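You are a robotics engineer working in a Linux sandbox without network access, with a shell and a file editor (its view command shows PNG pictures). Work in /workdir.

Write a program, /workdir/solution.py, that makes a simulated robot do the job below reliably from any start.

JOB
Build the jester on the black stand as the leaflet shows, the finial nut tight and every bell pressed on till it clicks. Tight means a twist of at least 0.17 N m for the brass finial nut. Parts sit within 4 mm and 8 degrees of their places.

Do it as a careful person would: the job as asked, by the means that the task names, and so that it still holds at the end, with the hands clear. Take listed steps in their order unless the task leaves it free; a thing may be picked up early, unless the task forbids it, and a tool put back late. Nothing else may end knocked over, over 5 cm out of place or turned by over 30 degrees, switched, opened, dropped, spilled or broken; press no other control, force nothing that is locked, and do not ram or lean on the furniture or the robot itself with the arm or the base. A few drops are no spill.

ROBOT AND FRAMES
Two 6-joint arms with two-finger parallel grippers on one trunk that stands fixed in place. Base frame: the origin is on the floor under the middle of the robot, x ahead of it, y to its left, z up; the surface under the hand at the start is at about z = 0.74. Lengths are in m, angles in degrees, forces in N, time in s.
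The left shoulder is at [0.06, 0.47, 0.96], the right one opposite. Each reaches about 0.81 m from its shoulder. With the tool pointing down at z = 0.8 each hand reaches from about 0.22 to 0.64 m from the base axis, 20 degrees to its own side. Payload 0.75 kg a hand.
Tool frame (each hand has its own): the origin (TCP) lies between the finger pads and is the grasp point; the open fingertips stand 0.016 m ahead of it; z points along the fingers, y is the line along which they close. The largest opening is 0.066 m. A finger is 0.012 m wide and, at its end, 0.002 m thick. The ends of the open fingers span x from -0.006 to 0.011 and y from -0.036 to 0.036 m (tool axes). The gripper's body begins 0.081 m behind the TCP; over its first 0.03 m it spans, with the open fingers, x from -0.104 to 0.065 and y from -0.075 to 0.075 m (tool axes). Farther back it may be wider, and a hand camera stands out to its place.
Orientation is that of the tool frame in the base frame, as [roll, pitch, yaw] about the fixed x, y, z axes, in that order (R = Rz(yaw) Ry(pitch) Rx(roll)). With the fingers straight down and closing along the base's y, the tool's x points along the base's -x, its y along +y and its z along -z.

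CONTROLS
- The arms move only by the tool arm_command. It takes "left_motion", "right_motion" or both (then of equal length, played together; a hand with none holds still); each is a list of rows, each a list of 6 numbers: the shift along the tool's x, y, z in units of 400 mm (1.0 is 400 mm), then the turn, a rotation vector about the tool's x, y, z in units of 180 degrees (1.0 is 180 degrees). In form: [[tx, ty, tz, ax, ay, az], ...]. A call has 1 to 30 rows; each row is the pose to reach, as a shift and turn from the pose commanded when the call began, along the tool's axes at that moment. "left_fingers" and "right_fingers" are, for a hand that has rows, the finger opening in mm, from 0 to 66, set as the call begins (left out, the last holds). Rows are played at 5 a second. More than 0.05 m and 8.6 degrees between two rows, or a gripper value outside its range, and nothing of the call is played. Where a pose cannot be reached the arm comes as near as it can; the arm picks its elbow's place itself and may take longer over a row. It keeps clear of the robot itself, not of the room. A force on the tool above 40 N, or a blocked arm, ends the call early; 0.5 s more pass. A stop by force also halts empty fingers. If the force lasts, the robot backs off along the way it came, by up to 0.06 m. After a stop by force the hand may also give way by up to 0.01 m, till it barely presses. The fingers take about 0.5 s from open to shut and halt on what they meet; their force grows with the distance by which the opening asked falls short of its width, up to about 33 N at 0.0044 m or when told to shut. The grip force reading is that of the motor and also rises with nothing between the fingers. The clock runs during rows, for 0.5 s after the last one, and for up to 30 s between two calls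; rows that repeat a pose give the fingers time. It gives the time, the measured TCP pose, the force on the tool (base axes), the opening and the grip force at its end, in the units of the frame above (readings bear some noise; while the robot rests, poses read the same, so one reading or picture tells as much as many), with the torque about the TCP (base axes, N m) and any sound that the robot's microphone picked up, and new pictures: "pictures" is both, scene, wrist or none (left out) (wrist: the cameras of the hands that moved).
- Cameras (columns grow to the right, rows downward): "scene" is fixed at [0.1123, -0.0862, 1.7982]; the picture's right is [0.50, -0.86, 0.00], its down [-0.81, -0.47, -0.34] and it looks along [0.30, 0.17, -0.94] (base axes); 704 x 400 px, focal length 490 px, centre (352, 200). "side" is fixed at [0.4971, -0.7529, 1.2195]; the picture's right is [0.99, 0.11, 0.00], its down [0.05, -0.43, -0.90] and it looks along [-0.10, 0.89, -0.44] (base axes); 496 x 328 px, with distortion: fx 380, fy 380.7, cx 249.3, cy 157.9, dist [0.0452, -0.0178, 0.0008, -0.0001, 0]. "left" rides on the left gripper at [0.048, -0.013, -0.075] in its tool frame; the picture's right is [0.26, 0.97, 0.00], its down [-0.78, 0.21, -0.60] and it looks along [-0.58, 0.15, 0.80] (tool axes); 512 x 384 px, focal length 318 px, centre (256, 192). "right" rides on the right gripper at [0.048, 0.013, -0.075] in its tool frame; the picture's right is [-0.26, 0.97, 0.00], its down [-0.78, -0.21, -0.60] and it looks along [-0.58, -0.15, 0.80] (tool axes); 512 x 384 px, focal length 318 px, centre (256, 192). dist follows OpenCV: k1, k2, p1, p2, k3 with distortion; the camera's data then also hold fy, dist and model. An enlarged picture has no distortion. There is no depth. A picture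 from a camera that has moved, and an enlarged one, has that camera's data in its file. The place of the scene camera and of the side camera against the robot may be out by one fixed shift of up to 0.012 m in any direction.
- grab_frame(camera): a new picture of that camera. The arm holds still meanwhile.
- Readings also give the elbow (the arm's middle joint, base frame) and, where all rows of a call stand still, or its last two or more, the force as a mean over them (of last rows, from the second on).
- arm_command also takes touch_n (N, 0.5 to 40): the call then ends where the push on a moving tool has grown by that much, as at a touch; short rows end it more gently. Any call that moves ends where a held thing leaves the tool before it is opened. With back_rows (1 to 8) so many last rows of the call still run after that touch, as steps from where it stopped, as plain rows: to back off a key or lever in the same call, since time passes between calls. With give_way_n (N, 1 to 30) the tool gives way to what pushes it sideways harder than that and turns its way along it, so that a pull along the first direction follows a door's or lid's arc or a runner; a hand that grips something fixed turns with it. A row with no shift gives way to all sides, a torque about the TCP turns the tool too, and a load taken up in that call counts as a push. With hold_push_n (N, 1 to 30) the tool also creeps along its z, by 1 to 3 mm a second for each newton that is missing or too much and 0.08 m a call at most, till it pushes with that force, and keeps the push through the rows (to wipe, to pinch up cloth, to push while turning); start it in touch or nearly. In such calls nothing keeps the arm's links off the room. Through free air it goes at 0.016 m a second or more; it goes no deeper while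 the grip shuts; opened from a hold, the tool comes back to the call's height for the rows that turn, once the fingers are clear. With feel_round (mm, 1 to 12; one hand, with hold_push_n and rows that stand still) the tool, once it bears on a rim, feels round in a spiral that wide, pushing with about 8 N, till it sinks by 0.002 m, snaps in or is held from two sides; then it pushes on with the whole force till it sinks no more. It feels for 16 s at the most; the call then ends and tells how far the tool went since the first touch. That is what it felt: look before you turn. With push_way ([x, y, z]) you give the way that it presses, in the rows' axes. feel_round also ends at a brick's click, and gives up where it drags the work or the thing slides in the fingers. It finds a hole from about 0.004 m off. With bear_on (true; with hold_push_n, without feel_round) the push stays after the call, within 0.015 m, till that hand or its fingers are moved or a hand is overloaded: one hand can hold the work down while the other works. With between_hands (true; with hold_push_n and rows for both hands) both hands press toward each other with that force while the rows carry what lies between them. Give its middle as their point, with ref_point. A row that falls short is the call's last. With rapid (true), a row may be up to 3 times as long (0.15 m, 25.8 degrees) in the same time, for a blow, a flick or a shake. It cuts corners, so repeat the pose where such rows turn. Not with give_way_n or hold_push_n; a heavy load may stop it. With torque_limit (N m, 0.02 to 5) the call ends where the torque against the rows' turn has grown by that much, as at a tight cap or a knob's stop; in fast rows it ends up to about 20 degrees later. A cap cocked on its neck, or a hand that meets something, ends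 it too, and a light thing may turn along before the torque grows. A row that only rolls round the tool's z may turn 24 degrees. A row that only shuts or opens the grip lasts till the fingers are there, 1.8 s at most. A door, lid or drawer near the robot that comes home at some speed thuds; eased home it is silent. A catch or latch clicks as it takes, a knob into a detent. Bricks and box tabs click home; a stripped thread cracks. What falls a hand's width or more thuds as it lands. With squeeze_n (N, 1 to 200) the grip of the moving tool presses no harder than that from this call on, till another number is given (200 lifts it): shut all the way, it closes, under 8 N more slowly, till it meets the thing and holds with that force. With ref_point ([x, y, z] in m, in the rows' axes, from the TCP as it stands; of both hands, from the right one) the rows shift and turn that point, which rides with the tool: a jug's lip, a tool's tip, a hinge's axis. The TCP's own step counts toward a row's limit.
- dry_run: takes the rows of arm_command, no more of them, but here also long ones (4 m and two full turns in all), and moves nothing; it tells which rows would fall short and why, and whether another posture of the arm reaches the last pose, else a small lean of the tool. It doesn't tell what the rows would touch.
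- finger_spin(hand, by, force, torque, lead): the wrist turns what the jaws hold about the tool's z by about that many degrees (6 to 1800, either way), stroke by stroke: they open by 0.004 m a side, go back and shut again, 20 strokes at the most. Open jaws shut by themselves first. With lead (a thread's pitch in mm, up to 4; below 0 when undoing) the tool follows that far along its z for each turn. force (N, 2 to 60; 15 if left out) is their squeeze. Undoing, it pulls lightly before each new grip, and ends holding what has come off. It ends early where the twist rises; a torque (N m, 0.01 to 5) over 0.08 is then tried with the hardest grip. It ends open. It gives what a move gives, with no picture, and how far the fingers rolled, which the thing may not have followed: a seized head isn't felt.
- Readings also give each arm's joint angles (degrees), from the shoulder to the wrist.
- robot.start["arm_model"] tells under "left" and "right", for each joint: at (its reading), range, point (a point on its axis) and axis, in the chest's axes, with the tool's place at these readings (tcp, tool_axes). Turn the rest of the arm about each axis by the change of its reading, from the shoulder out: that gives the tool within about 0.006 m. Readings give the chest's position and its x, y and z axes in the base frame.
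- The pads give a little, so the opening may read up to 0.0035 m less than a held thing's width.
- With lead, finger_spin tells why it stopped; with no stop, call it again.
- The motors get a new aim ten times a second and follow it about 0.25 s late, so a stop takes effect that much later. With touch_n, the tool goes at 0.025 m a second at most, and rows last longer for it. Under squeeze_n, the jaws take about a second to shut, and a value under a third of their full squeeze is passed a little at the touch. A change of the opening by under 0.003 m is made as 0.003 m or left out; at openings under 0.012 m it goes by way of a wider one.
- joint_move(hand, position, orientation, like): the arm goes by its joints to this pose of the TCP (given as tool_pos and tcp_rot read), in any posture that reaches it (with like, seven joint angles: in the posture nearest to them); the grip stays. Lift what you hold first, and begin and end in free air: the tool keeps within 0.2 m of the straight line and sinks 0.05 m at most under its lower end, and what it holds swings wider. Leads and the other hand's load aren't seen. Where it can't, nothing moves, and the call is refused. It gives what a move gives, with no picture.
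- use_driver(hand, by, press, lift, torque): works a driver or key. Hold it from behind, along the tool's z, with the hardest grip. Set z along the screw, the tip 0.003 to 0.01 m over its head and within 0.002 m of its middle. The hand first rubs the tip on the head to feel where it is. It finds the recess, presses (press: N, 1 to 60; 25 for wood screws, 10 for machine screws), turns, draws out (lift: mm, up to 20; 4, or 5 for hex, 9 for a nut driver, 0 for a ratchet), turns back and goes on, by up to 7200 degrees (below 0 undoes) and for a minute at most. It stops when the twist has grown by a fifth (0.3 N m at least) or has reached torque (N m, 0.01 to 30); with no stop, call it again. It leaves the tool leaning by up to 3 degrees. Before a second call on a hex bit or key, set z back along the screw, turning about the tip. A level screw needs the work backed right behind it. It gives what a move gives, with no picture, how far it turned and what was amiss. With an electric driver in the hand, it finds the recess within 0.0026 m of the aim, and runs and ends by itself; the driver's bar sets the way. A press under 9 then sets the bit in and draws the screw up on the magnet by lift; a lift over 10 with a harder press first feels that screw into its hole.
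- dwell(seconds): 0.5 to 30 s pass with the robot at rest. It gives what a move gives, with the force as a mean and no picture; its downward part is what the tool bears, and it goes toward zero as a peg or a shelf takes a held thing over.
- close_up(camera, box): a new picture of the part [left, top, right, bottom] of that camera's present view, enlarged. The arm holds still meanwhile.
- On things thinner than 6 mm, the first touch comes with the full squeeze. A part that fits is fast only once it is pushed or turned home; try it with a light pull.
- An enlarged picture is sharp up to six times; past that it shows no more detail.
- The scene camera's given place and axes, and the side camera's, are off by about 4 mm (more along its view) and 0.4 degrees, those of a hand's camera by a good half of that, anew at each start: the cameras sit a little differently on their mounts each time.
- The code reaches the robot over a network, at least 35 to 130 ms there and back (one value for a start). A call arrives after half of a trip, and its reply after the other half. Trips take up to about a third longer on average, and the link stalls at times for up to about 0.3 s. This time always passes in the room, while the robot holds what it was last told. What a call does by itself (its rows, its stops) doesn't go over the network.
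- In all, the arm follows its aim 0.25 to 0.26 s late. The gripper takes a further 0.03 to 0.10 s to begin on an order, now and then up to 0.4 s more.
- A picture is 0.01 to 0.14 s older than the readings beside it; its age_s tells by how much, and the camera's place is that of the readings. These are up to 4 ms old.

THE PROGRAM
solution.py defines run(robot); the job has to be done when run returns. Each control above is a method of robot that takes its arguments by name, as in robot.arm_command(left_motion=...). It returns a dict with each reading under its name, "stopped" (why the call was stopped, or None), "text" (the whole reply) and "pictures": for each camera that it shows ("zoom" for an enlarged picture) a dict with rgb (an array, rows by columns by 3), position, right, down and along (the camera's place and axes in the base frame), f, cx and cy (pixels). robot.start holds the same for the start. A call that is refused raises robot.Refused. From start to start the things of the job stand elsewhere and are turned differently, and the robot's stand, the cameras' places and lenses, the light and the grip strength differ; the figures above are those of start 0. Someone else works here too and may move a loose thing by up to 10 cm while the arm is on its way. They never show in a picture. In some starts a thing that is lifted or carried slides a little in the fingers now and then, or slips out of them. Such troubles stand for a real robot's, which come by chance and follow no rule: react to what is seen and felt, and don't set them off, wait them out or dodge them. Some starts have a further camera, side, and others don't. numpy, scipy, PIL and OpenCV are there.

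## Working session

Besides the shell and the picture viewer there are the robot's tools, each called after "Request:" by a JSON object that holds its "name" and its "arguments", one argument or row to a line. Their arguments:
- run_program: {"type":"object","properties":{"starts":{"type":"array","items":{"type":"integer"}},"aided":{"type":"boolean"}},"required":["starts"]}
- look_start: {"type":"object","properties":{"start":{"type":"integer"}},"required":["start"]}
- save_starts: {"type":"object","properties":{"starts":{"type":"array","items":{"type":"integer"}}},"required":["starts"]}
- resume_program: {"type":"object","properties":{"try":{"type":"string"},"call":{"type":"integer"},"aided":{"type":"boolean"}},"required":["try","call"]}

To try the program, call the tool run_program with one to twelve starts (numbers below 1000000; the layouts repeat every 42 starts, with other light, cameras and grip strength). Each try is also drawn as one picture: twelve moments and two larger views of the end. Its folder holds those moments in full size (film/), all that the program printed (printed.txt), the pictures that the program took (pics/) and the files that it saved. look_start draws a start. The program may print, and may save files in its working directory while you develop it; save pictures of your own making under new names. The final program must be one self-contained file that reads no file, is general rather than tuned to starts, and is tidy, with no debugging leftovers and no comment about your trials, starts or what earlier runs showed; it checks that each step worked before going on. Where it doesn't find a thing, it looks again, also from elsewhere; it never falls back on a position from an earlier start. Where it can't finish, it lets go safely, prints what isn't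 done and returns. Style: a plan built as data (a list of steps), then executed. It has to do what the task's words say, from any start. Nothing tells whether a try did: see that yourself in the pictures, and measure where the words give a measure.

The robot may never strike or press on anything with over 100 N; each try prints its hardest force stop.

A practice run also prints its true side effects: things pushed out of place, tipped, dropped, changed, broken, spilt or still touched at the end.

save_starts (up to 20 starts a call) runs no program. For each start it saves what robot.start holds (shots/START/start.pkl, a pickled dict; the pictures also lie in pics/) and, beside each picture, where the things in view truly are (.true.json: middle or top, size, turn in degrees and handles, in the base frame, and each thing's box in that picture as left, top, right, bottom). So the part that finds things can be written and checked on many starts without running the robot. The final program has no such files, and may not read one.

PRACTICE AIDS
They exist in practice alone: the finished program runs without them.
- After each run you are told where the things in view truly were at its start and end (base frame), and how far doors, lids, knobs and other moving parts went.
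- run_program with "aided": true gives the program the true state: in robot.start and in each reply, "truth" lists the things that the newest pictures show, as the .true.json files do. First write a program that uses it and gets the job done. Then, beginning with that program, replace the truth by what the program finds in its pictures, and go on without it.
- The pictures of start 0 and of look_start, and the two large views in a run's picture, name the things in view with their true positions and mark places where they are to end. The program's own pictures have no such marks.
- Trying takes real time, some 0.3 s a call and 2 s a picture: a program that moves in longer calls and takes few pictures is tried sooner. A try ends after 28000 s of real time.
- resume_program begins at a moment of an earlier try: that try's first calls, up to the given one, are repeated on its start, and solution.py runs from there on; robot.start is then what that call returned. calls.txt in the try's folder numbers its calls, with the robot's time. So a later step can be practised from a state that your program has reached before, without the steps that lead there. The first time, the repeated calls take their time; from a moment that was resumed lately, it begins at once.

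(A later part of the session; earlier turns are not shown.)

```bash
cd /workdir && cat src/l_fitting.py
```

```text
# ---------------------------------------------------------------- measuring what is built

def follow_host(bench, host, pictures):
    """Notes where whole pictures show a built thing; tells whether they do."""
    tilt = 0 if host.kind is STAND else 2
    freedom = free([2.5 * MM, 2.5 * MM, tilt * MM], [tilt, tilt, 2 * tilt], about=host.middle - origin(host.pose))
    seen = bench.refit(host, freedom, pictures)
    if seen.share > 0.45 * host.kind.clarity:
        bench.follow(host, seen.pose)
    return seen.share > 0.45 * host.kind.clarity


def likeliest_pose(search, stand, built):
    """The pose of the stand, near the supposed one, at which the paints of what is built get most votes."""
    points, paints = [], []
    for thing in built:
        shape = thing.kind.shape
        shown = (shape.paints == thing.kind.paint) & (shape.normals[:, 2] > -0.3)
        points.extend(carry(inverse(stand.pose) @ thing.pose, thinned(shape.skin[shown[shape.skin_faces]], 9 * MM)))
        paints += [thing.kind.paint] * (len(points) - len(paints))
    weights = np.where(np.equal(paints, DARK), 0.3, 1)

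    def best_of(poses):
        marks = sum(np.maximum(votes, 0) @ weights for _, votes in search.poll(paints, carry(poses, points)))
        return -marks.max(), poses[marks.argmax()]

    pose = stand.pose
    for steps in (np.arange(-130, 131, 10) * MM, np.arange(-14, 15, 2) * MM):
        poses = shift(lattice(steps, steps, [0])) @ pose
        pose = cheapest(best_of(poses @ spin) for spin in turn(Z, np.arange(-45, 45, 5) * DEG))[1]
    return pose


def find_stand(bench, arm):
    """Looks from afar for the stand with all that is on it."""
    bench.reseat()
    stand = bench.those(STAND)[0]
    before, built = stand.pose, [thing for thing in bench.things if thing.host or thing is stand]
    base = next((thing for thing in built if thing.kind is RUFF), stand)
    others = [thing for thing in bench.things if thing not in built]
    search = Search(bench, bench.views(arm, base, 30, radius=0.22)[0], others)
    bench.move(stand, likeliest_pose(search, stand, built))
    pictures = bench.views(arm, base, 42)[1]
    for _ in range(2):
        seen = bench.refit(base, free([3 * MM, 3 * MM, 0], [0, 0, 4 * (base is not stand)]), pictures)
        bench.move(stand, seen.pose @ inverse(base.pose) @ stand.pose)
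    if seen.share < 0.45 * base.kind.clarity:
        bench.move(stand, before)
    for head in set(built) & set(bench.those(HEAD)):
        follow_face(bench, arm, head)


def follow_face(bench, arm, head):
    """Settles by the light and dark of the fitted head which of its four ways the stand is turned."""
    lights, whites = [], []
    for picture in bench.views(arm, head, 45, radius=0.07)[0]:
        uv = picture.pixels(4)
        faces = np.array([nearest_faces(picture, [(MASKED_HEAD, pose)], uv) for pose in head.pose @ spins(4)])
        seen = faces[0, 0] < nearest_faces(picture, bench.bodies(head) + picture.hands, uv)[0]
        lights.extend(np.log(sample(picture.rgb, uv).min(1)[seen] + 10))
        whites.extend(faces[:, 1, seen].T == WHITE)
    likeness = unit((whites - np.mean(whites, 0)).T) @ unit(lights - np.mean(lights)) if lights else np.zeros(4)
    if likeness.max() < 0.35:
        raise Setback('the face cannot be made out')
    bench.move(head.host, head.host.pose @ spins(4)[likeness.argmax()])


def sight_host(bench, arm, host, mouth):
    """Measures where a built thing is, above all round its point that is to take the next one."""
    kind = host.kind
    for _ in range(2):
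        point = carry(host.pose, mouth)
        whole, close = bench.views(arm, host, 42, point, 0.03 if kind is STAND else 0.022)
        if not follow_host(bench, host, whole):
            find_stand(bench, arm)
        if norm(carry(host.pose, mouth) - point) < 8 * MM:
            break
    seen = bench.refit(host, free([1.2 * MM, 1.2 * MM, 0.7 * MM], [0, 0, 2]), close)
    if kind in (STAND, CROWN):
        starts = host.pose @ turn(Z, np.arange(-40, 41, 10) * DEG)
        seen = seen.or_else(bench.refit(host, free([1.5 * MM, 1.5 * MM, 0.7 * MM], [0, 0, 5]), close, starts), 1.05)
    if seen.share < 0.4 * kind.clarity:
        bench.reseat()
        raise Setback('the %s is not where it was' % kind.name)
    bench.follow(host, seen.pose)


def is_seated(bench, arm, thing, host, seat):
    """Looks whether a thing is on its seat; notes its pose if it is near."""
    thing.pose = host.pose @ seat
    whole, close = bench.views(arm, thing, 45)
    follow_host(bench, host, whole)
    thing.pose = seat = host.pose @ seat
    seen = bench.refit(thing, free([1.5 * MM, 1.5 * MM, 3 * MM], 3, about=thing.middle - origin(seat)), close)
    off = gap(seat, seen.pose) * np.r_[[1] * 5, thing.kind.symmetry != ROUND]
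    thing.pose = seen.pose
    return seen.share > 0.45 * thing.kind.clarity and norm(off[:3]) < 3.5 * MM and norm(off[3:]) < 10 * DEG


# ---------------------------------------------------------------- fitting things on

HOVER = 0.012
STEADY_SLANT = 0.2
WRIGGLES = np.array([4 * Z, -4 * Z, 3 * X, 3 * Y, -3 * X, -3 * Y, 8 * Z, -8 * Z]) * DEG


def align(bench, picture, thing, least):
    """Shifts a picture's camera so that it shows a thing where that is known to be; tells whether it shows it."""
    picture.slack, picture.doubt = EXACT, 3 * MM
    seen = bench.refit(thing, free([2 * MM, 2 * MM, 0], 0, picture.pose), [picture], shape=SLIT_BELLS.get(thing.kind))
    picture.pose = shift(origin(thing.pose - seen.pose)) @ picture.pose
    return seen.share > least * thing.kind.clarity and seen.length > 0.015


class Guide:
    """Moves a held thing along the vertical through its seat; heights count from there."""

    def __init__(self, bench, arm, place, host):
        self.bench, self.arm, self.thing, self.place, self.host = bench, arm, arm.held, place, host
        self.offset, self.twist = np.zeros(3), np.zeros(3)
        self.vantages = []
        self.first_grip = self.lined_grip = arm.grip
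        self.host_at_rest = host.pose
        bench.sounds.clear()

    @property
    def seat(self):
        return self.host.pose @ self.thing.seat

    @property
    def point(self):
        return carry(self.arm.grip, self.place.tip)

    @property
    def miss(self):
        return carry(self.arm.pose, self.point) - carry(self.seat, self.place.tip)

    @property
    def height(self):
        return self.miss[2]

    @property
    def is_astray(self):
        """Whether the thing has slid off beside a small seat."""
        return self.host.kind is not STAND and norm(self.miss[:2]) > 10 * MM

    @property
    def is_deep(self):
        """Whether the thing is so far on that it may be let go."""
        return self.bench.clicked or self.height < min(self.place.entry - 8 * MM, 0.03) and not self.is_astray

    @property
    def slip(self):
        """How far the thing has tipped in the fingers since it was lined up."""
        return norm(self.arm.grip[:3, 2] - self.lined_grip[:3, 2])

    @property
    def creep(self):
        """How far the thing has slid in the fingers since it was taken."""
        return carry(self.arm.grip - self.first_grip, self.thing.kind.shape.middle)

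    @property
    def is_awry(self):
        """Whether a push might drive the thing out of the fingers."""
        return abs(self.creep[0]) > 2.5 * MM or abs(self.creep[2]) > 7 * MM

    def tool(self, height):
        tip = nudged(self.seat @ shift(self.place.tip), np.r_[self.offset + height * Z, self.twist])
        spin = rotvec_of(inverse(self.arm.grip) @ self.lined_grip)[2] * (self.thing.kind.symmetry == ROUND)
        return tip @ shift(-self.place.tip) @ inverse(self.arm.grip @ turn(Z, spin))

    def line_up(self):
        """Brings the thing over its seat, and for a small seat the other hand's camera beside it."""
        bench, arm, place, host = self.bench, self.arm, self.place, self.host
        cost, seat = place.holds(bench, arm, self.thing, present_grasp(arm), host).best(0)
        if cost == np.inf or self.thing.kind in BELLS and arm.grip[2, 2] > -0.5:
            raise Setback('the %s cannot be seated as it is held' % self.thing.kind.name)
        if self.thing.kind is HEAD:
            host.pose = seat @ inverse(place.seat)
        self.thing.seat, self.lined_grip = inverse(host.pose) @ seat, arm.grip
        bench.make_way_for(arm)
        bench.travel(arm, arm.chain.joints(self.tool(place.rise)))
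        arm.settle(self.tool(place.entry + HOVER), -Z, self.point, 0.8 * MM)
        self.choose_vantages()
        self.take_bearings()

    def choose_vantages(self):
        """Finds postures from which the other hand's camera sees a small seat from new sides."""
        other, mouth = self.bench.other(self.arm), carry(self.host.pose, self.place.mouth)
        self.vantages, camera = [], self.arm.pose @ self.arm.chain.lens
        with contextlib.suppress(Setback):
            for aside in (90, 65)[:(self.host.kind is not STAND) + (self.thing.kind in HORNS)]:
                ways = swing(tool_axes(azimuth(mouth - origin(camera)) + np.array([-aside, aside]) * DEG, 59 * DEG), Z)
                self.vantages.append(self.bench.vantage(other, [self.host, self.thing], ways, mouth + 8 * MM * Z, 0.018))
                camera = other.chain.predict(self.vantages[-1])[0]

    def side_views(self):
        """The other hand's pictures of the seat that show the thing too."""
        other, pictures = self.bench.other(self.arm), []
        for posture in sorted(self.vantages, key=lambda q: norm(q - other.goal)):
            with contextlib.suppress(NoWay):
                if norm(posture - other.goal) > DEG:
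                    self.bench.view(other, posture)
                pictures.append(self.bench.shoot(other, carry(self.host.pose, self.place.mouth) + HOVER * Z, 0.03))
        return [picture for picture in pictures if align(self.bench, picture, self.thing, 0.3)]

    def take_bearings(self):
        """Sees how the thing sits in the fingers, and just where its seat is from there."""
        bench, arm, host = self.bench, self.arm, self.host
        mouth, held = carry(host.pose, self.place.mouth), check_grip(bench, arm)
        pictures = [bench.shoot(arm) if host.kind is STAND else bench.shoot(arm, mouth, 0.022)]
        pictures[0].slack = EXACT
        sides = self.side_views()
        if sides:
            for side in sides:
                side.slack = MM
            fit_grip(bench, arm, [held] + sides)
            pictures += [side for side in sides if align(bench, side, self.thing, 0.4)]
        seen = bench.refit(host, free([1.2 * MM, 1.2 * MM, 0.9 * MM], [0, 0, 1]), pictures)
        if self.thing.kind in BELLS:
            starts = shift([-8 * MM * Z, -4 * MM * Z, 0 * Z, 4 * MM * Z, self.miss]) @ host.pose
            freedom = free([MM, MM, 2 * MM], 2, about=mouth - origin(host.pose))
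            seen = seen.or_else(bench.refit(host, freedom, pictures, starts), 1.5)
        if host.kind is CROWN:
            starts = host.pose @ turn(Z, np.arange(-16, 17, 8) * DEG)
            seen = seen.or_else(bench.refit(host, free([3 * MM, 3 * MM, MM], [0, 0, 4]), pictures, starts), 1.1)
        dangles = carry(seen.pose - self.host_at_rest, self.place.mouth)[2] > 6 * MM
        if seen.share > 0.5 * host.kind.clarity and host.kind is not STAND and not dangles:
            bench.follow(host, seen.pose)
        elif seen.share < 0.25 * host.kind.clarity and seen.length > 0.05 * seen.share:
            raise Setback('the %s has moved' % host.kind.name)

    def press(self, force):
        self.arm.exert(self.arm.q, self.point, np.outer([-force] * 3, Z))

    def wriggle(self):
        """Turns the caught thing this way and that under a push; stays at a turn that lets it sink, if one does."""
        arm, height, twist = self.arm, self.height, self.twist
        self.offset = self.miss * [1, 1, 0]
        for self.twist in np.r_[twist + WRIGGLES, [twist]]:
            arm.play(arm.led(arm.line(self.tool(height)), arm.load(self.point, -8 * Z)))
            if self.height < height - 2 * MM:
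                return True
        return False

    def urge(self, goal, forces):
        for force in forces:
            self.press(force)
            if self.height < goal + 1.4 * MM or self.bench.clicked or self.is_astray:
                return True
        return False

    def sink(self, height, stride):
        """Goes down stride by stride, pressing and wriggling where the thing hangs back; False if it is held up."""
        goal, gentle = self.height, (5, 8) if self.thing.kind in (NUT, *HORNS) else (6, 11)
        while goal > height and not self.is_astray:
            goal = max(height, min(goal, self.height) - stride)
            self.arm.glide(self.tool(goal), max(2 * MM, stride / 5))
            if self.height > goal + 2.5 * MM and not self.urge(goal, gentle):
                caught = self.height < self.place.entry - 4 * MM
                if caught and self.wriggle():
                    goal = self.height
                elif not (self.is_deep and self.urge(goal, (18, 25))):
                    return False
        return not self.is_astray

    def lift(self):
        self.arm.ease()
        self.arm.slide((self.place.entry + HOVER - self.height) * Z, 3 * MM)
        self.arm.take_aim()
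        self.twist = np.zeros(3)
        self.take_bearings()

    def enter(self):
        """Gets the thing started: where it lands on the rim, it is lifted and tried at the next likeliest place."""
        entry, places = self.place.entry, lattice(*[np.arange(-4, 4.1, 0.25) * MM] * 2, [0])
        belief = np.exp(-dot(places, places) / (2 * (1.3 * MM) ** 2))
        for _ in range(10):
            if self.slip > 8 * DEG:
                self.line_up()
                continue
            self.offset = places[belief.argmax()]
            self.arm.settle(self.tool(entry + 4 * MM), -Z, self.point)
            if self.sink(max(0, entry - 22 * MM), 10 * MM if entry < 8 * MM else 7 * MM) or self.is_deep:
                return
            for tried in (self.offset, self.miss):
                belief *= 1 - 0.65 * np.exp(-(norm((places - tried)[:, :2], axis=1) / (1.1 * MM)) ** 4)
            self.lift()
        raise Setback('the %s does not go on' % self.thing.kind.name)


def slide_home(guide):
    guide.enter()
    if not guide.sink(0, 15 * MM) and not guide.is_deep:
        raise Setback('the %s jams' % guide.thing.kind.name)
    for force in (6, 12):
        guide.press(force)


def set_on_thread(guide):
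    """Sets the nut on the tip of the thread, till the cameras show it resting there squarely."""
    for _ in range(4):
        guide.enter()
        guide.press(7)
        guide.take_bearings()
        if guide.height < 3 * MM and norm(guide.miss[:2]) < 2 * MM and guide.slip < 8 * DEG:
            return guide.press(10)
        guide.lift()
    raise Setback('the nut does not sit on the thread')


def press_bell(guide, hardest):
    """Presses ever harder, aslant and tipping along with the host, till the bell clicks or slips."""
    bench, arm, start, creep = guide.bench, guide.arm, guide.arm.pose, guide.creep
    pinch, slant = carry(start, PINCH), swing(guide.host.pose, guide.place.slant)
    lever = pinch - origin(guide.host.pose)
    slant /= max(1, norm(np.cross(slant, start[:3, 1])) / STEADY_SLANT)
    for force in range(7, hardest + 1, 3):
        moved = carry(arm.pose, PINCH) - pinch
        way = ramp(moved @ unit(slant), 3 * MM, 0.5 * MM) * slant - Z
        tool = frame(np.cross(lever, moved) / dot(lever, lever), pinch + moved * Z) @ shift(-pinch) @ start
        arm.exert(arm.chain.joints(tool), PINCH, np.outer([force] * 3, way))
        if not bench.clicked and force > 7:
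            check_grip(bench, arm)
        sunk = (pinch - carry(arm.pose, PINCH))[2] > 12 * MM
        if bench.clicked or sunk or guide.slip > 16 * DEG or guide.is_awry or norm(guide.creep - creep) > 3 * MM:
            return


def press_home(guide, attempt):
    """Presses a bell up to three times, as long as the cameras show it square on its pin."""
    for hardest in (19, 25, 31):
        guide.take_bearings()
        centred = norm(guide.miss[:2]) < (1.3 + 0.4 * attempt) * MM and guide.slip < 10 * DEG
        if not centred or guide.is_awry or guide.height > guide.place.entry + (1 + attempt) * MM:
            return
        caught = guide.height < 3 * MM
        press_bell(guide, hardest)
        if guide.bench.clicked or not caught or guide.slip > 10 * DEG:
            return
        guide.arm.glide(guide.tool(MM), 2 * MM)


def click_on(guide):
    for attempt in range(5):
        guide.enter()
        if not guide.bench.clicked:
            press_home(guide, attempt)
        if guide.bench.clicked:
            return
        guide.lift()
        if guide.is_awry:
            break
    raise Setback('the %s does not click' % guide.thing.kind.name)
```

```bash
cd /workdir && cat src/j_survey.py src/g_bench.py
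```

```text
# ---------------------------------------------------------------- looking over the bench

OUTLOOKS = {'left': [(0, 0.2, 0), (-0.04, 0.33, 80), (0.04, 0.3, 155), (-0.05, 0.08, -80), (0.03, 0.25, -155),
                     (0.02, -0.05, 40)],
            'right': [(-0.04, -0.1, 0), (0.12, -0.2, 80), (0.05, -0.3, 155), (-0.05, -0.33, -80),
                      (-0.03, -0.17, -155), (0.12, -0.38, -40)]}


def locate_mat(bench):
    for arm in bench.arms:
        arm.take_aim()
        bench.park(arm)
    shots = [reply['pictures']['scene'] for reply in (bench.robot.start, bench.robot.grab_frame(camera='scene'))]
    between_arms = lattice(np.arange(0.36, 0.58, 0.01), np.arange(-0.2, 0.3, 0.01), [MAT_Z])
    gain = Picture(shots[1], stated_pose(shots[1])).balance(between_arms)
    bench.mat, share = find_mat([Picture(shot, stated_pose(shot), gain) for shot in shots])
    if share < 0.3:
        raise Setback('the mat is not in sight')


def calibrate(bench, arm):
    """Calibrates an arm on the mat's grid and its camera on its fingers; returns the pictures taken."""
    chain, pictures, postures = arm.chain, [], []
    for x, y, roll in OUTLOOKS[arm.side]:
        bench.overlook(arm, carry(bench.mat, [x, y, 0]), roll * DEG)
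        if not pictures:
            places = lattice(np.arange(-0.14, 0.14, 0.005), np.arange(-0.38, 0.38, 0.005), [0])
            arm.gain = arm.gain * bench.shoot(arm).balance(carry(bench.mat, places))
        pictures.append(bench.sight_grid(arm))
        postures.append(arm.q)
    if len(arm.sightings) < 4:
        raise Setback('the %s camera does not make out the grid' % arm.side)
    from_tool = [Picture(picture.data, chain.mount, arm.gain, slack=0.) for picture in pictures]
    fingers = fit(OPEN, np.eye(4), free(2 * MM, 0.25, about=origin(chain.mount)), from_tool)
    chain.fix_camera(inverse(fingers.pose) @ chain.mount)
    chain.calibrate(arm.sightings)
    for picture, q in zip(pictures, postures):
        picture.pose, picture.hands[:2] = chain.predict(q)[0], arm.bodies(q)[:2]
    bench.park(arm)
    return pictures


def survey(bench):
    locate_mat(bench)
    take_stock(bench, [picture for arm in bench.arms for picture in calibrate(bench, arm)])


def take_stock(bench, pictures):
    """Looks in the pictures for all the things that are not known."""
    search = Search(bench, pictures, bench.things)
    for number, kind in enumerate(STOCK):
        if len(bench.those(kind)) == STOCK[:number].count(kind):
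            search.find(kind)


def look_for(bench, kind):
    """Looks round the place where a kind of thing was last missed, then ever wider, till a loose one is known."""
    rounds = [thing.middle + np.c_[ring_of(0.06, 4), [0] * 4] for thing in bench.lost(kind)[-1:] if bench.setbacks < 2]
    rounds += [carry(bench.mat, lattice(xs, ys, [0])) for xs, ys in
               (([-0.07, 0.12], np.linspace(-0.4, 0.4, 6)), ([-0.1, 0.05, 0.2], np.linspace(-0.52, 0.48, 7)))]
    for points in rounds:
        pictures = []
        for number, point in enumerate(sorted(points, key=lambda point: point[1])):
            arm = bench.nearest_arm(point)
            bench.make_way_for(arm)
            bench.overlook(arm, np.r_[point[:2], MAT_Z], wrapped(2.2 * number, 5.2))
            pictures.append(bench.sight_grid(arm))
        take_stock(bench, pictures)
        if any(not thing.host for thing in bench.those(kind)):
            return
    raise Setback('no %s is in sight' % kind.name)


def follow_rack(bench, rack, pictures):
    seen = bench.refit(rack, free([4 * MM, 4 * MM, 0], [0, 0, 2.5]), pictures)
    if seen.share > 0.4 * RACK.clarity and seen.length > 0.06:
        rack.pose = seen.pose


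def inspect(bench, thing):
    """Finds out from close by just how a loose thing lies; forgets it if it is not there."""
    kind, arm, supposed = thing.kind, bench.nearest_arm(thing.middle), thing.pose
    for _ in range(3):
        whole, pictures = bench.views(arm, thing)
        for rack in bench.those(RACK):
            if (abs(carry(inverse(rack.pose), thing.middle)) < [0.11, 0.17, 0.1]).all():
                follow_rack(bench, rack, whole)
        before, others = thing.middle, bench.bodies(thing)
        seen = best_fit(kind, [thing.pose], 4 * MM, 8, pictures, others)
        for _ in range(2):
            poses = look_alikes(kind, seen.pose, seen.share < 0.5 * kind.clarity)
            seen = best_fit(kind, poses, 2.5 * MM, 12, pictures, others)
            if kind not in HORNS and seen.share > 0.75 * kind.clarity:
                break
        if seen.share < 0.25 * kind.clarity or kind in BELLS and bench.is_taken(carry(seen.pose, kind.shape.middle), thing):
            break
        thing.pose = seen.pose
        if seen.share > 0.62 * kind.clarity and norm(thing.middle - before) < 6 * MM:
            return
    thing.pose = supposed
    bench.forget(thing)
    raise Setback('the %s is not where it was' % kind.name)


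# ---------------------------------------------------------------- the bench: what is where, and free ways

LEVELS = (0.83, 0.88, 0.94, 1, 1.06, 1.14)


class Room:
    """What one arm has to keep clear of."""

    def __init__(self, bench, arm, bodies=None, tight=False):
        self.bench, self.arm, self.margins = bench, arm, (0, 0, 0 if tight else 8 * MM, 18 * MM)
        bodies = bodies or bench.bodies(arm.held) + bench.other(arm).bodies()
        skins = np.concatenate([carry(pose, shape.skin) for shape, pose in bodies])
        self.tree = cKDTree(skins, balanced_tree=False, compact_nodes=False)

    def room_for(self, points):
        """The least distance of some points from anything; the floor, being well known, may come nearer."""
        distances = self.tree.query(points, eps=0.15, distance_upper_bound=0.045)[0]
        heights = points[..., 2] - self.bench.floor(points) + MM
        return np.minimum(distances, heights + np.clip(heights, 0, 3 * MM)).min(-1)

    def clearance(self, q, width, laden=False):
        """The least distance between the arm and anything else, for each of a stack of postures."""
        rooms = [self.room_for(carry(pose, shape.skin)) - margin
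                 for (shape, pose), margin in zip(self.arm.bodies(q, width), self.margins)]
        if laden and self.arm.held:
            load = thinned(self.arm.held.kind.shape.skin, 5 * MM)
            rooms.append(self.room_for(carry(self.arm.chain.tool(q) @ self.arm.grip, load)))
        return np.minimum(np.min(rooms, 0), 0.03)

    def route(self, goal):
        """A joint path to the goal that keeps well clear, except near its ends."""
        arm, chain, start, width = self.arm, self.arm.chain, self.arm.goal, self.arm.width
        ends = np.array([start, goal])
        end_rooms = self.clearance(ends, width, True) - 1.5 * MM

        def moved(q, level=0., drawn_in=0., step=0 * Z):
            pose = chain.tool(q, true=False) @ shift(step)
            inward = unit((chain.shoulder - origin(pose)) * [1, 1, 0])
            lifted = shift(max(level - pose[2, 3], 0) * Z + drawn_in * inward) @ pose
            return np.clip(chain.read_joints(lifted), *JOINT_LIMITS)

        @functools.lru_cache(None)
        def is_free(a, b, margin):
            steps = arm.paced(np.array([a, b]), 0.015, 5 * DEG)
            for some in (steps[::-5], steps):
                travelled = abs((some[:, None] - ends) * [0.5, 0.5, 0.35, 0.15, 0.2, 0.03]).max(-1)
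                if (self.clearance(some, width, True) < np.minimum(margin, (end_rooms + 0.25 * travelled).min(1))).any():
                    return False
            return True

        def exits(q):
            steps = [-0.1 * Z, *np.c_[ring_of(0.05, 8), [-0.1] * 8], *np.c_[ring_of(0.07, 8), [-0.02] * 8]]
            ways = [[q, moved(q, step=step)] for step in steps]
            return [way for way in ways if is_free(*map(tuple, way), 0.008)][:4] + [[q]]

        def outer_legs():
            yield [start], [goal]
            yield from itertools.product(exits(start), exits(goal))

        for leaving, arriving in outer_legs():
            for margin, drawn_in, level in itertools.product((0.022, 0.008), (0, 0.08, 0.2), LEVELS):
                up, first, last, down = (moved(leaving[-1], level), moved(leaving[-1], level, drawn_in),
                                         moved(arriving[-1], level, drawn_in), moved(arriving[-1], level))
                for middle in ([], [first], [last], [first, last], [up, first, last, down]):
                    path = leaving + middle + arriving[::-1]
                    if all(is_free(tuple(a), tuple(b), margin) for a, b in zip(path, path[1:])):
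                        return path[1:]
        raise NoWay('the %s arm has no free way' % arm.side)


class Bench:
    """The robot, and all that is known of the things before it."""

    def __init__(self, robot):
        self.robot, self.sounds = robot, set()
        self.arms = [Arm(robot, side, self.sounds) for side in ('left', 'right')]
        self.mat = np.eye(4)
        self.things, self.phantoms = [], []
        self.setbacks, self.dice = 0, np.random.default_rng(0)

    @property
    def clicked(self):
        return any('snap' in sound or 'click' in sound for sound in self.sounds)

    def whims(self, count):
        """Random costs that grow with the setbacks of the present job, so that a new try is made in a new way."""
        return 1.2 * self.setbacks * self.dice.random(count)

    def other(self, arm):
        return self.arms[arm is self.arms[0]]

    def nearest_arm(self, point):
        return min(self.arms, key=lambda arm: norm(point - arm.chain.shoulder))

    def those(self, kind):
        return [thing for thing in self.things if thing.kind is kind]

    def misses(self, kind):
        return len(self.those(kind)) < STOCK.count(kind)

    def lost(self, kind):
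        return [thing for thing in self.phantoms if thing.kind is kind]

    def is_taken(self, point, *without):
        return any(norm(thing.middle - point) < 9 * MM for thing in self.things if thing not in without)

    def forget(self, thing):
        self.things.remove(thing)
        self.phantoms.append(thing)

    def move(self, thing, pose):
        """Notes a thing's new pose; what is fitted on it goes along."""
        for other in self.things:
            if other.host is thing:
                self.move(other, pose @ inverse(thing.pose) @ other.pose)
        thing.pose = pose

    def follow(self, thing, pose):
        """Notes a built thing's new pose; if it is on the post, the stand has gone along."""
        if thing.host and thing.host.kind is STAND:
            self.move(thing.host, shift(origin(pose - thing.pose) * [1, 1, 0]) @ thing.host.pose)
        self.move(thing, pose)

    def reseat(self):
        """Takes all built things to be just on their seats again, as single sightings may have led astray."""
        for thing in self.things:
            if thing.host:
                self.move(thing, thing.host.pose @ thing.seat)

    def bodies(self, *without):
        return [thing.body for thing in self.things if thing not in without]

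    def on_mat(self, points, margin=0.):
        return (abs(carry(inverse(self.mat), points)[..., :2]) < MAT_HALF - margin).all(-1)

    def floor(self, points):
        """The height of the arms' feet, of the robot's own bench, of the mat or of the table."""
        x, y = points[..., 0], abs(points[..., 1]) - self.arms[0].chain.shoulder[1]
        return np.select([(x < 0.16) & (abs(y) < 0.095), x < 0.185, self.on_mat(points, -2 * MM)],
                         [1., 0.835, MAT_Z], TABLE_Z)

    def travel(self, arm, goal, opening=None):
        arm.follow(Room(self, arm).route(goal), 0.03 if arm.held else 0.04)
        if opening and abs(opening - arm.width) > 3 * MM:
            arm.fingers(opening)
        arm.take_aim()

    def make_way_for(self, arm):
        if not self.other(arm).held:
            self.park(self.other(arm))

    def park(self, arm):
        posture = np.array([np.copysign(35, arm.chain.shoulder[1]), -20, 105, 0, 85, 0]) * DEG
        if abs(arm.goal - posture).max() > 5 * DEG:
            self.travel(arm, posture)

    def shoot(self, arm, point=None, radius=None):
        """A picture from the hand's camera, enlarged to so much round a point if one is given."""
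        chain = arm.chain
        if point is None:
            reply = self.robot.grab_frame(camera=arm.side)
        else:
            whole = Picture(self.robot.start['pictures'][arm.side], arm.pose @ chain.lens)
            half = np.clip(radius * whole.focal / norm(point - origin(whole.pose)) / whole.size[1], 1 / 12, 0.5)
            half = np.round(half * 128) / 128 * whole.size
            middle = np.clip(np.round(whole.project(point)), half, whole.size - half)
            box = np.r_[middle - half, middle + half].astype(int).tolist()
            reply = self.robot.close_up(camera=arm.side, box=box)
        data = reply['pictures'][arm.side if point is None else 'zoom']
        self.sounds.add(str(reply.get('heard')))
        arm.q = chain.read_joints(stated_pose(data) @ inverse(chain.mount))
        picture = Picture(data, arm.pose @ chain.lens, arm.gain)
        picture.hands = arm.bodies()[:2] + self.other(arm).bodies()
        return picture

    def sight_grid(self, arm):
        """Takes a whole picture and improves the arm's calibration by the grid in it."""
        chain, picture = arm.chain, self.shoot(arm)
        slope = chain.predict(arm.q)[1]
        expected = slope @ chain.covariance @ slope.T + READING_NOISE
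        seen = locate_on_grid(picture, self.mat, expected)
        if seen:
            off = gap(picture.pose, seen[0])
            if off @ np.linalg.solve(expected + seen[1], off) < 150:
                arm.sightings.append((arm.q, *seen))
                chain.calibrate(arm.sightings)
                picture.pose = arm.pose @ chain.lens
        return picture

    def overlook(self, arm, point, roll, height=0.33):
        """Brings the camera high over a point, as nearly as it can, the wrist rolled so far."""
        heading, tilt = lattice(range(-180, 180, 15), range(0, 41, 5)).T * DEG
        poses = tool_axes(heading + azimuth(point - arm.chain.shoulder), tilt, heading + roll)
        cameras = poses @ arm.chain.lens
        sights = swing(cameras, unit([0, -0.1, 1]))
        q = arm.chain.joints(shift(point + sights * height / sights[:, 2:] - origin(cameras)) @ poses)
        self.travel(arm, q[np.argmin(strain(q) + (np.arccos(-sights[:, 2]) / (20 * DEG)) ** 2)], FULLY_OPEN)

    def postures(self, arm, point, distance, ways):
        """Postures from which the camera looks at a point, the best for looking along one of the ways first."""
        heading, tilt, roll = lattice(range(-180, 180, 20), range(0, 61, 10), range(-135, 181, 45)).T * DEG
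        poses = tool_axes(heading + azimuth(point - arm.chain.shoulder), tilt, roll)
        sight = distance * unit([0, -0.33, 1])
        poses = shift(point - carry(poses @ arm.chain.lens, sight)) @ poses
        q = arm.chain.joints(poses)
        agreement = swing(poses @ arm.chain.lens, unit(sight)) @ np.reshape(ways, (-1, 3)).T
        astray = np.arccos(np.clip(agreement.max(1), -1, 1))
        costs = strain(q) + (astray / (18 * DEG)) ** 2 + 0.1 * norm(q - arm.goal, axis=1) + self.whims(len(q))
        order = np.argsort(costs)[:min(150, np.isfinite(costs).sum())]
        return q[order], costs[order]

    def vantage(self, arm, things, ways, point, radius):
        """A free posture from which the camera sees so much of some things round a point."""
        probes = np.concatenate([carry(thing.pose, thing.kind.shape.skin) for thing in things])
        probes = probes[norm(probes - point, axis=1) < radius]
        probes = probes[::len(probes) // 40 + 1]
        room, margin, options = Room(self, arm), 0.028 if self.other(arm).held else 0.012, []
        screens = self.bodies(*things) + self.other(arm).bodies()
        for farther in (0, 0.05, 0.11):
            for q, cost in zip(*self.postures(arm, point, 0.14 + radius + farther, ways)):
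                cost += 12 * farther
                if options and cost > min(option[0] for option in options):
                    break
                if all(room.clearance(q, width) > margin for width in (FULLY_OPEN, FULLY_OPEN / 3)):
                    camera = Picture(self.robot.start['pictures'][arm.side], arm.chain.predict(q)[0])
                    depths = nearest_faces(camera, screens, camera.project(probes))[0]
                    options.append((cost + 15 * np.mean(depths < carry(inverse(camera.pose), probes)[:, 2] - 0.01), q))
        if not options:
            raise Setback('the %s camera cannot get a view of the %s' % (arm.side, things[0].kind.name))
        return cheapest(options)[1]

    def view(self, arm, posture):
        """Goes to a posture and takes a whole picture."""
        self.travel(arm, posture, FULLY_OPEN)
        return self.sight_grid(arm)

    def views(self, arm, thing, tilt=35, point=None, radius=None):
        """The whole and the close pictures of a thing from two sides."""
        point = thing.middle if point is None else point
        radius = radius or thing.kind.shape.radius + 10 * MM
        self.make_way_for(arm)
        ways = swing(tool_axes(azimuth(point - arm.chain.shoulder) + np.array([-48, 48]) * DEG, tilt * DEG), Z)
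        return tuple(zip(*[(self.view(arm, self.vantage(arm, [thing], way, point, radius)), self.shoot(arm, point, radius))
                           for way in ways]))

    def refit(self, thing, freedom, pictures, poses=None, shape=None):
        """The best fit of a thing, going out from its own pose or from each of some others."""
        return max((fit(shape or thing.kind.shape, pose, freedom, pictures, self.bodies(thing))
                    for pose in ([thing.pose] if poses is None else poses)), key=lambda f: f.merit)
```

```bash
cd /workdir && cat src/h_search.py src/i_handling.py
```

```text
# ---------------------------------------------------------------- finding things

SEARCHED = np.array([[-0.185, -0.66], [0.36, 0.6]])
PERCHES = (0.018, 0.036, 0.055, 0.145)


def attitudes(kind, lean):
    """Turns that cover the ways in which a kind of thing may lie, if it leans no more than so far."""
    spins = [0] if kind.symmetry == ROUND else range(0, 360 // kind.symmetry, 30 if lean else 10)
    leans = [(heading, tilt) for tilt in range(0, lean + 1, 30) for heading in range(0, 360, 30 if tilt % 180 else 360)]
    heading, tilt, spin = np.array([way + (spin,) for way in leans for spin in spins]).T * DEG
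    return turn(Z, heading) @ turn(Y, tilt) @ turn(Z, spin)


def distinct(poses, count, degrees):
    """The first so many poses that differ in their turn."""
    chosen = []
    while len(poses) and len(chosen) < count:
        chosen.append(poses[0])
        poses = poses[norm(gap(poses[0], poses)[:, 3:], axis=1) > degrees * DEG]
    return np.array(chosen)


def play_of(kind, metres, degrees, tilting=True):
    """The sizes of the likely shifts and turns of a resting thing, in its own axes."""
    tilt = min(degrees, kind.lean / 2) * tilting
    return [metres, metres, metres * tilt / degrees], [tilt, tilt, degrees * (kind.symmetry != ROUND)]


def look_alikes(kind, pose, doubtful=False):
    """The poses that may be taken for this one from afar."""
    middle, turns = kind.shape.middle, attitudes(kind, kind.lean)
    if kind.symmetry == ROUND or kind is HEAD and doubtful:
        return shift(carry(pose, middle)) @ turns[::len(turns) // 120 + 1] @ shift(-middle)
    if kind in HORNS:
        roll, flip = lattice(range(0, 360, 45), [0, 180]).T * DEG
        heart = HORN_PIN * MM / 2
        return pose @ shift(heart) @ turn(unit(heart), roll) @ turn(Y, flip) @ shift(-heart)
    return pose @ turn(Z, np.arange(0, 360 / kind.symmetry, 15) * DEG)


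def best_fit(kind, poses, metres, degrees, pictures, others):
    fits = [fit(kind.shape, pose, free(*play_of(kind, metres, degrees), pose, swing(pose, kind.shape.middle)),
                pictures, others) for pose in poses]
    return max(fits, key=lambda f: f.share ** 2 * f.length * (1.15 if f.pose[2, 2] > 0.98 else 1))


class Search:
    """Finds things by their paints in whole pictures, leaving out what is known already."""

    def __init__(self, bench, pictures, known):
        self.bench, self.pictures = bench, pictures
        self.votes = [self.paint_votes(picture) for picture in pictures]
        for thing in known:
            self.explain(thing)

    def paint_votes(self, picture):
        """For each paint and pixel, whether a thing of that paint is there (100), is not (-100) or is hidden (0)."""
        places = picture.on_level(picture.pixels(1), MAT_Z).reshape(picture.rgb.shape)
        plan = carry(inverse(self.bench.mat), places)[..., :2]
        seen = ~picture.covered(picture.hands) & (plan[..., 0] > SEARCHED[0, 0])
        colours = picture.blurred(1.4)
        logs = np.log(colours + 12)
        surroundings = cv2.medianBlur(np.minimum(colours * 0.7, 255).astype(np.uint8), 45) / 0.7
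        foreign = np.ones(seen.shape)
        for ground in (self.bench.on_mat(places, -10 * MM), ~self.bench.on_mat(places, 3 * MM)):
            near = ground & seen & (abs(plan) < MAT_HALF + 0.06).all(-1)
            if near.any():
                change = logs[ground] - np.median(logs[near], 0)
                foreign[ground] *= np.maximum(ramp(np.ptp(change, axis=1), 0.1, 0.2),
                                              ramp(abs(change[:, 1] + 0.1), 0.35, 0.5))
        foreign = np.maximum(foreign, ramp(norm(logs - np.log(surroundings + 12), axis=-1), 0.12, 0.3))
        likeness = likenesses(colours) * foreign
        light, patch = logs[..., 1], np.ones((9, 9))
        glints = cv2.morphologyEx(light, cv2.MORPH_CLOSE, patch) - cv2.morphologyEx(light, cv2.MORPH_OPEN, patch)
        likeness[SILVER] = (ramp(cv2.dilate(glints, patch), 0.2, 0.4) * ramp(np.ptp(logs, axis=-1), 0.4, 0.25)
                            * ramp(cv2.dilate(colours[..., 1], patch), 110, 150))
        return ((200 * likeness - 100) * seen).astype(np.int8)

    def explain(self, thing):
        """Takes away the votes where a thing is, but for those of a horn or a lost thing that may lie on it."""
        strays = {RED, GREEN, *(phantom.kind.paint for phantom in self.bench.phantoms)} - {thing.kind.paint, SILVER}
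        for picture, votes in zip(self.pictures, self.votes):
            covered = picture.covered([thing.body])
            for paint in PAINTS:
                most = 100 if paint in (RED, GREEN) else 50
                votes[paint, covered] = np.clip(votes[paint, covered], -40, most) * (paint in strays)

    def poll(self, paint, points):
        """Each picture's votes for a paint at a stack of points."""
        for picture, votes in zip(self.pictures, self.votes):
            uv = picture.project(points)
            columns, rows = np.moveaxis(np.clip(uv + 0.5, 0, picture.size - 1).astype(int), -1, 0)
            yield picture, votes[paint, rows, columns] * picture.shows(uv, 0) / 100

    def places(self, kind, height):
        """Places where the pictures agree on a patch of the kind's paint, the clearest first."""
        cell = 4 * MM
        xs, ys = (np.arange(low, high, cell) for low, high in SEARCHED.T)
        found = []
        levels = [0.003, 0.02, 0.045] if kind in HORNS else [height]
        for level in levels + [levels[0] + perch for perch in PERCHES if self.bench.lost(kind)]:
            points = carry(self.bench.mat, np.stack(np.broadcast_arrays(xs[:, None], ys, level), -1))
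            votes = np.array([votes for _, votes in self.poll(kind.paint, points)])
            width = np.clip(0.25 * kind.shape.radius, 4 * MM, 20 * MM) / cell
            ayes, cast = (cv2.GaussianBlur(v.sum(0), (0, 0), width) for v in (np.maximum(votes, 0), abs(votes)))
            shares = ayes / (cast + 0.7)
            shares -= 0.8 * cv2.GaussianBlur(shares, (0, 0), 4 * width)
            peaks = (shares > 0.12) & (shares >= cv2.dilate(shares, np.ones((5, 5))))
            found += zip(shares[peaks] * (1 if level in levels else 0.85), points[peaks])
        return [point for _, point in sorted(found, key=lambda place: -place[0])]

    def match(self, kind, poses, count, tilting):
        """Moves the most promising poses about till the shape's paints cover most votes."""
        shape, random = kind.shape, np.random.default_rng(0)
        paints = shape.paints[shape.skin_faces]
        picked = random.choice(np.nonzero((paints == kind.paint) | (kind.lean > 90))[0], 200)
        points, normals = shape.skin[picked], shape.normals[shape.skin_faces[picked]]
        paints = np.where(np.isin(paints[picked], (kind.paint, DARK)), paints[picked], ANY)

        def marks(poses):
            places, facing, total = carry(poses, points), swing(poses, normals), 0
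            for picture, votes in self.poll(paints, places):
                sights = origin(picture.pose) - places
                total = total + (votes * np.maximum(dot(facing, sights), 0) / dot(sights, sights) ** 1.5).sum(-1)
            return total

        poses = distinct(poses[np.argsort(-marks(poses))], 3 * count, 40 if kind.lean > 90 else 5)
        metres, degrees = play_of(kind, 0.08 * shape.radius, 10, tilting)
        for scale in (1, 0.8, 0.6, 0.4, 0.25):
            steps = np.r_[[np.zeros(6)], random.normal(size=(30, 6))] * scale
            moves = frame(steps[:, 3:] * degrees * DEG, steps[:, :3] * metres + shape.middle) @ shift(-shape.middle)
            trials = poses[:, None] @ moves
            results = marks(trials)
            poses = trials[range(len(poses)), results.argmax(1)]
        return distinct(poses[np.argsort(-results.max(1))], count, 25)

    def candidate(self, kind, place, heart):
        """The best fit of a kind of thing whose paint has its heart near a place."""
        middle = place + (self.bench.floor(place) - MAT_Z) * Z
        upright = shift(middle) @ attitudes(kind, 0) @ shift(-heart)
        tilted = shift(place) @ attitudes(kind, max(kind.lean, 60)) @ shift(-heart)
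        if kind is LEAFLET:
            x, y, yaw = lattice(np.arange(0.17, 0.33, 0.02), np.arange(-0.3, 0.31, 0.03), range(-24, 25, 8)).T
            upright = self.bench.mat @ shift(np.c_[x, y, 0 * x + TABLE_Z - MAT_Z]) @ turn(Z, yaw * DEG)
        if kind.symmetry == ROUND:
            poses = look_alikes(kind, upright[0]) if self.bench.lost(kind) else upright
        elif kind in HORNS:
            poses = self.match(kind, tilted, 5, True)
        elif kind is HEAD or kind.lean and self.bench.lost(kind):
            poses = np.r_[self.match(kind, upright, 2, False), self.match(kind, tilted, 2, True)]
        else:
            poses = self.match(kind, upright, 2, False)
        pictures = [picture for picture, vote in self.poll(kind.paint, place) if vote or kind.shape.radius > 0.03]
        return best_fit(kind, poses, 3.5 * MM, 5, pictures, self.bench.bodies())

    def find(self, kind):
        """Adds the likeliest further thing of a kind to the bench, if there is one."""
        heart = kind.shape.skin[kind.shape.paints[kind.shape.skin_faces] == kind.paint].mean(0)
        tried, fits = [], []
        for place in self.places(kind, heart[2]):
            if len(tried) < 7 and all(norm(place - other) > 15 * MM for other in tried):
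                seen = self.candidate(kind, place, heart)
                seen.share *= 0.85 ** len(tried) * ramp(seen.length, 0.012, 0.04)
                seen.share *= not self.bench.is_taken(carry(seen.pose, kind.shape.middle))
                seen.share *= 0.7 ** sum(norm(origin(lost.pose - seen.pose)) < 12 * MM for lost in self.bench.lost(kind))
                tried.append(place)
                fits.append(seen)
                if seen.share > 0.55 * kind.clarity:
                    break
        best = max(fits, key=lambda f: f.share, default=None)
        if best and best.share > 0.25 * kind.clarity:
            self.bench.things.append(Thing(kind, best.pose))
            self.explain(self.bench.things[-1])


# ---------------------------------------------------------------- choosing grasps

LIFT = 0.03
STAND_OFF = 0.045
LEAST_ROOM = 0.6 * MM
DETOUR = 5.


def backed(pose, distance):
    return pose @ shift(-np.multiply.outer(distance, Z))


def spins(count):
    return turn(Z, np.arange(count) * 2 * np.pi / count)


def present_grasp(arm):
    width = np.array([arm.width + 2 * MM])
    return Grasps(inverse(arm.grip)[None], width, np.minimum(width + 7 * MM, FULLY_OPEN), np.zeros(1))


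def rough_strain(arm, tools, grace=0.):
    """The strain of a stack of tool poses, quickly reckoned; infinite where the palm would be in the table."""
    strains = np.full(tools.shape[:-2], np.inf)
    lowest = (tools[..., 2, :3] @ PALM.quads[:, 0].T).min(-1) + tools[..., 2, 3]
    wrists = origin(tools) - arm.chain.hand * tools[..., :3, 2] - arm.chain.shoulder
    possible = (lowest > TABLE_Z + 6 * MM) & (norm(wrists, axis=-1) < arm.chain.upper + arm.chain.fore + 0.03)
    if possible.any():
        strains[possible] = strain(arm.chain.joints(tools[possible], rounds=1), grace)
    return strains


class Holds:
    """How well an arm can hold a thing by each of some grasps, at any of some poses and lifted from there.
    The fingers had better close along the slant of a push: across it, the thing pivots between them."""

    def __init__(self, bench, arm, thing, grasps, poses, rise, slant=0 * Z):
        last_resort = grasps is thing.kind.makeshifts and bench.setbacks > 1
        self.arm, self.rise, self.room = arm, rise, Room(bench, arm, bench.bodies(thing), last_resort)
        self.grasps, self.poses = grasps, np.reshape(poses, (-1, 4, 4))
        tools = self.poses[:, None] @ grasps.frame
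        self.grace = GRACE * (grasps is not thing.kind.grasps)
        self.strains = sum(rough_strain(arm, at, self.grace) / 2 for at in (tools, shift(rise * Z) @ tools))
        self.strains += bench.whims(len(grasps.cost)) + 50 * norm(np.cross(tools[..., :3, 1], slant), axis=-1) ** 2
        for side in FINGERS:
            n, k = np.nonzero(self.strains < np.inf)
            fingers = tools[n, k] @ shift(side * grasps.opening[k, None] / 2 * Y)
            touching = self.room.room_for(carry(fingers, thinned(FINGERS[side].points, 8 * MM))) < LEAST_ROOM
            self.strains[n[touching], k[touching]] = np.inf
        self.costs = self.strains.min(0)
        self.cramps = {}

    def cramp(self, tool, grasp):
        """The cost of the nearness of other things to the hand; infinite if it would touch them."""
        lifts = shift(np.linspace(0, self.rise, int(self.rise / 0.015) + 2)[:, None] * Z) @ tool
        q = self.arm.chain.joints(np.r_[backed(tool, np.array([0, 0.01, 0.025, STAND_OFF])), lifts])
        room = self.room.clearance(q[:4], grasp.opening).min() if leeway(q).min() > -self.grace else 0
        if room > LEAST_ROOM:
            room = min(room, self.room.clearance(q[4:], grasp.width).min())
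        return 0.2 + (3.5 * MM / room) ** 1.7 if room > LEAST_ROOM else np.inf

    def handiness(self, bench, thing, poses):
        """For each pose in which the thing might lie, about what it costs to bring it here from there."""
        totals = self.grasps.cost + self.costs
        some = np.argsort(totals)[:1500:1 + len(totals) // 1000]
        picks = Holds(bench, self.arm, thing, self.grasps[some], poses, LIFT)
        return np.minimum((picks.strains + totals[some]).min(1), 15 + 3 * bench.dice.random(len(poses)))

    def best(self, k):
        """The least cost of holding by one grasp, and the pose for it."""
        best = np.inf, None
        for n in np.argsort(self.strains[:, k]):
            if self.strains[n, k] + 0.2 >= best[0]:
                break
            tool = self.poses[n] @ self.grasps.frame[k]
            key = tuple(np.round(tool.ravel(), 4))
            if key not in self.cramps:
                self.cramps[key] = self.cramp(tool, self.grasps[k])
            best = cheapest([best, (self.strains[n, k] + self.cramps[key], self.poses[n])])
        return best


def best_grasp(*holds, patience=300):
    """The cost of the grasp that suits all the holds best, and that grasp."""
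    least = holds[0].grasps.cost + sum(hold.costs for hold in holds)
    best = np.inf, None
    for k in np.argsort(least)[:patience]:
        cost = least[k]
        if cost + 0.3 >= best[0]:
            break
        for hold in holds:
            cost = cost + hold.best(k)[0] - hold.costs[k] if cost < best[0] else np.inf
        best = cheapest([best, (cost, holds[0].grasps[k])])
    return best


def open_place(room, y):
    """A point over the bench, low and near the robot, with space for both hands round it."""
    places = lattice(np.arange(0.3, 0.46, 0.03), [y], MAT_Z + np.arange(0.1, 0.3, 0.02))
    return places[np.argmin(places @ [1.5, 0, 1] - 3 * np.minimum(room.tree.query(places)[0], 0.11))]


class Meeting:
    """How well a thing held by each of some grasps can be passed in the air to the hand that is to seat it."""

    def __init__(self, bench, thing, grasps, puts):
        self.bench, self.thing, self.grasps, self.puts = bench, thing, grasps, puts
        self.taker, self.giver = puts.arm, bench.other(puts.arm)
        self.grace, self.margin = (GRACE, 3 * MM) if self.giver.held else (0, 6 * MM)
        places = [open_place(puts.room, y) for y in (-0.08, 0, 0.08)]
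        turns = attitudes(thing.kind, 90) @ shift(-thing.kind.shape.middle)
        self.poses = (shift(places)[:, None] @ turns).reshape(-1, 4, 4)
        self.takes = []
        for k in np.argsort(puts.grasps.cost + puts.costs)[np.unique(np.geomspace(1, 600, 70).astype(int)) - 1]:
            take, cost = puts.grasps[k], puts.best(k)[0]
            if cost < np.inf:
                self.takes.append((cost + take.cost + rough_strain(self.taker, self.poses @ take.frame), take))
        self.costs = np.full(len(grasps.cost), min((costs.min() for costs, _ in self.takes), default=np.inf) + 2)

    def best(self, k):
        """The least cost for one grasp of the giver's, the thing's pose at the meeting, and the taker's grasp."""
        given = self.grasps.frame[k]
        hand, strains = cKDTree(carry(given, HAND)), rough_strain(self.giver, self.poses @ given, self.grace)
        options = []
        for costs, take in self.takes:
            if norm(carry(given, FINGERTIP) - carry(take.frame, FINGERTIP)) > 9 * MM + self.margin:
                apart = hand.query(carry(take.frame, HAND), distance_upper_bound=0.02)[0].min()
                if apart > self.margin:
                    totals = costs + strains + 8 * MM / apart
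                    options += [(totals[n], self.poses[n], take) for n in np.argsort(totals)[:4] if totals[n] < np.inf]
        for cost, pose, take in sorted(options, key=lambda option: option[0])[:12]:
            giving = self.giver.chain.joints(backed(pose @ given, np.array([0, STAND_OFF])))
            taking = self.taker.chain.joints(backed(pose @ take.frame, np.array([0, STAND_OFF])))
            others, offering = self.bench.bodies(self.thing), self.giver.bodies(giving[0])[2:]
            if (min(leeway(giving).min(), leeway(taking).min()) > -self.grace
                    and self.puts.room.room_for(carry(pose, self.thing.kind.shape.skin)) > 4 * self.margin
                    and Room(self.bench, self.giver, others).clearance(giving, 0.03).min() > 4 * self.margin
                    and Room(self.bench, self.taker, others + offering).clearance(taking, 0.03).min() > 4 * self.margin):
                return cost, pose, take
        return np.inf, None, None


def steady_attitudes(arm):
    """Sets of attitudes in which the held thing may be let go: a horn lying flat, others ever less upright."""
    if arm.held.kind in HORNS:
        return [turn(X, np.array([90, -90]) * DEG)]
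    tilts = range(0, 109, 18) if arm.held.kind.lean > 90 else [0]
    return [turn(unit(arm.grip[1, :3] * [1, 1, 0]), np.unique([-tilt, tilt]) * DEG) for tilt in tilts]


def resting_poses(bench, holder, arms):
    """Sets of poses for setting a held thing down where the mat is free and the arms reach it, the best first."""
    thing, shape = holder.held, holder.held.kind.shape
    spots = carry(bench.mat, lattice(np.arange(-0.15, 0.151, 0.015), np.arange(-0.39, 0.391, 0.015), [0]))
    taken = cKDTree(np.concatenate([carry(pose, other.skin)[:, :2] for other, pose in bench.bodies(thing)]))
    room = (taken.query(spots[:, :2])[0] - shape.radius) * bench.on_mat(spots, 0.025 + shape.radius / 2)
    costs = 0.05 / np.clip(room, 1e-6, 0.08) + sum((norm(spots - arm.chain.shoulder, axis=1) / 0.6) ** 6 for arm in arms)
    safe, as_held = steady_attitudes(holder) + [[frame(rotvec_of(thing.lay))]], [frame(rotvec_of(thing.pose))]
    for lifts, families in [([0, 3], safe)] * 2 + [([0, 6, 15, 25], safe + [as_held])] * 3:
        spot = spots[costs.argmin()]
        costs[norm(spots - spot, axis=1) < 0.05] += 1
        for family, lift in itertools.product(families, lifts):
            turns = np.concatenate([spins(ROUND) @ attitude for attitude in family])
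            low = swing(turns, shape.skin)[..., 2].min(-1) - lift * MM
            yield shift(spot - swing(turns, shape.middle) * [1, 1, 0] - low[:, None] * Z) @ turns
```

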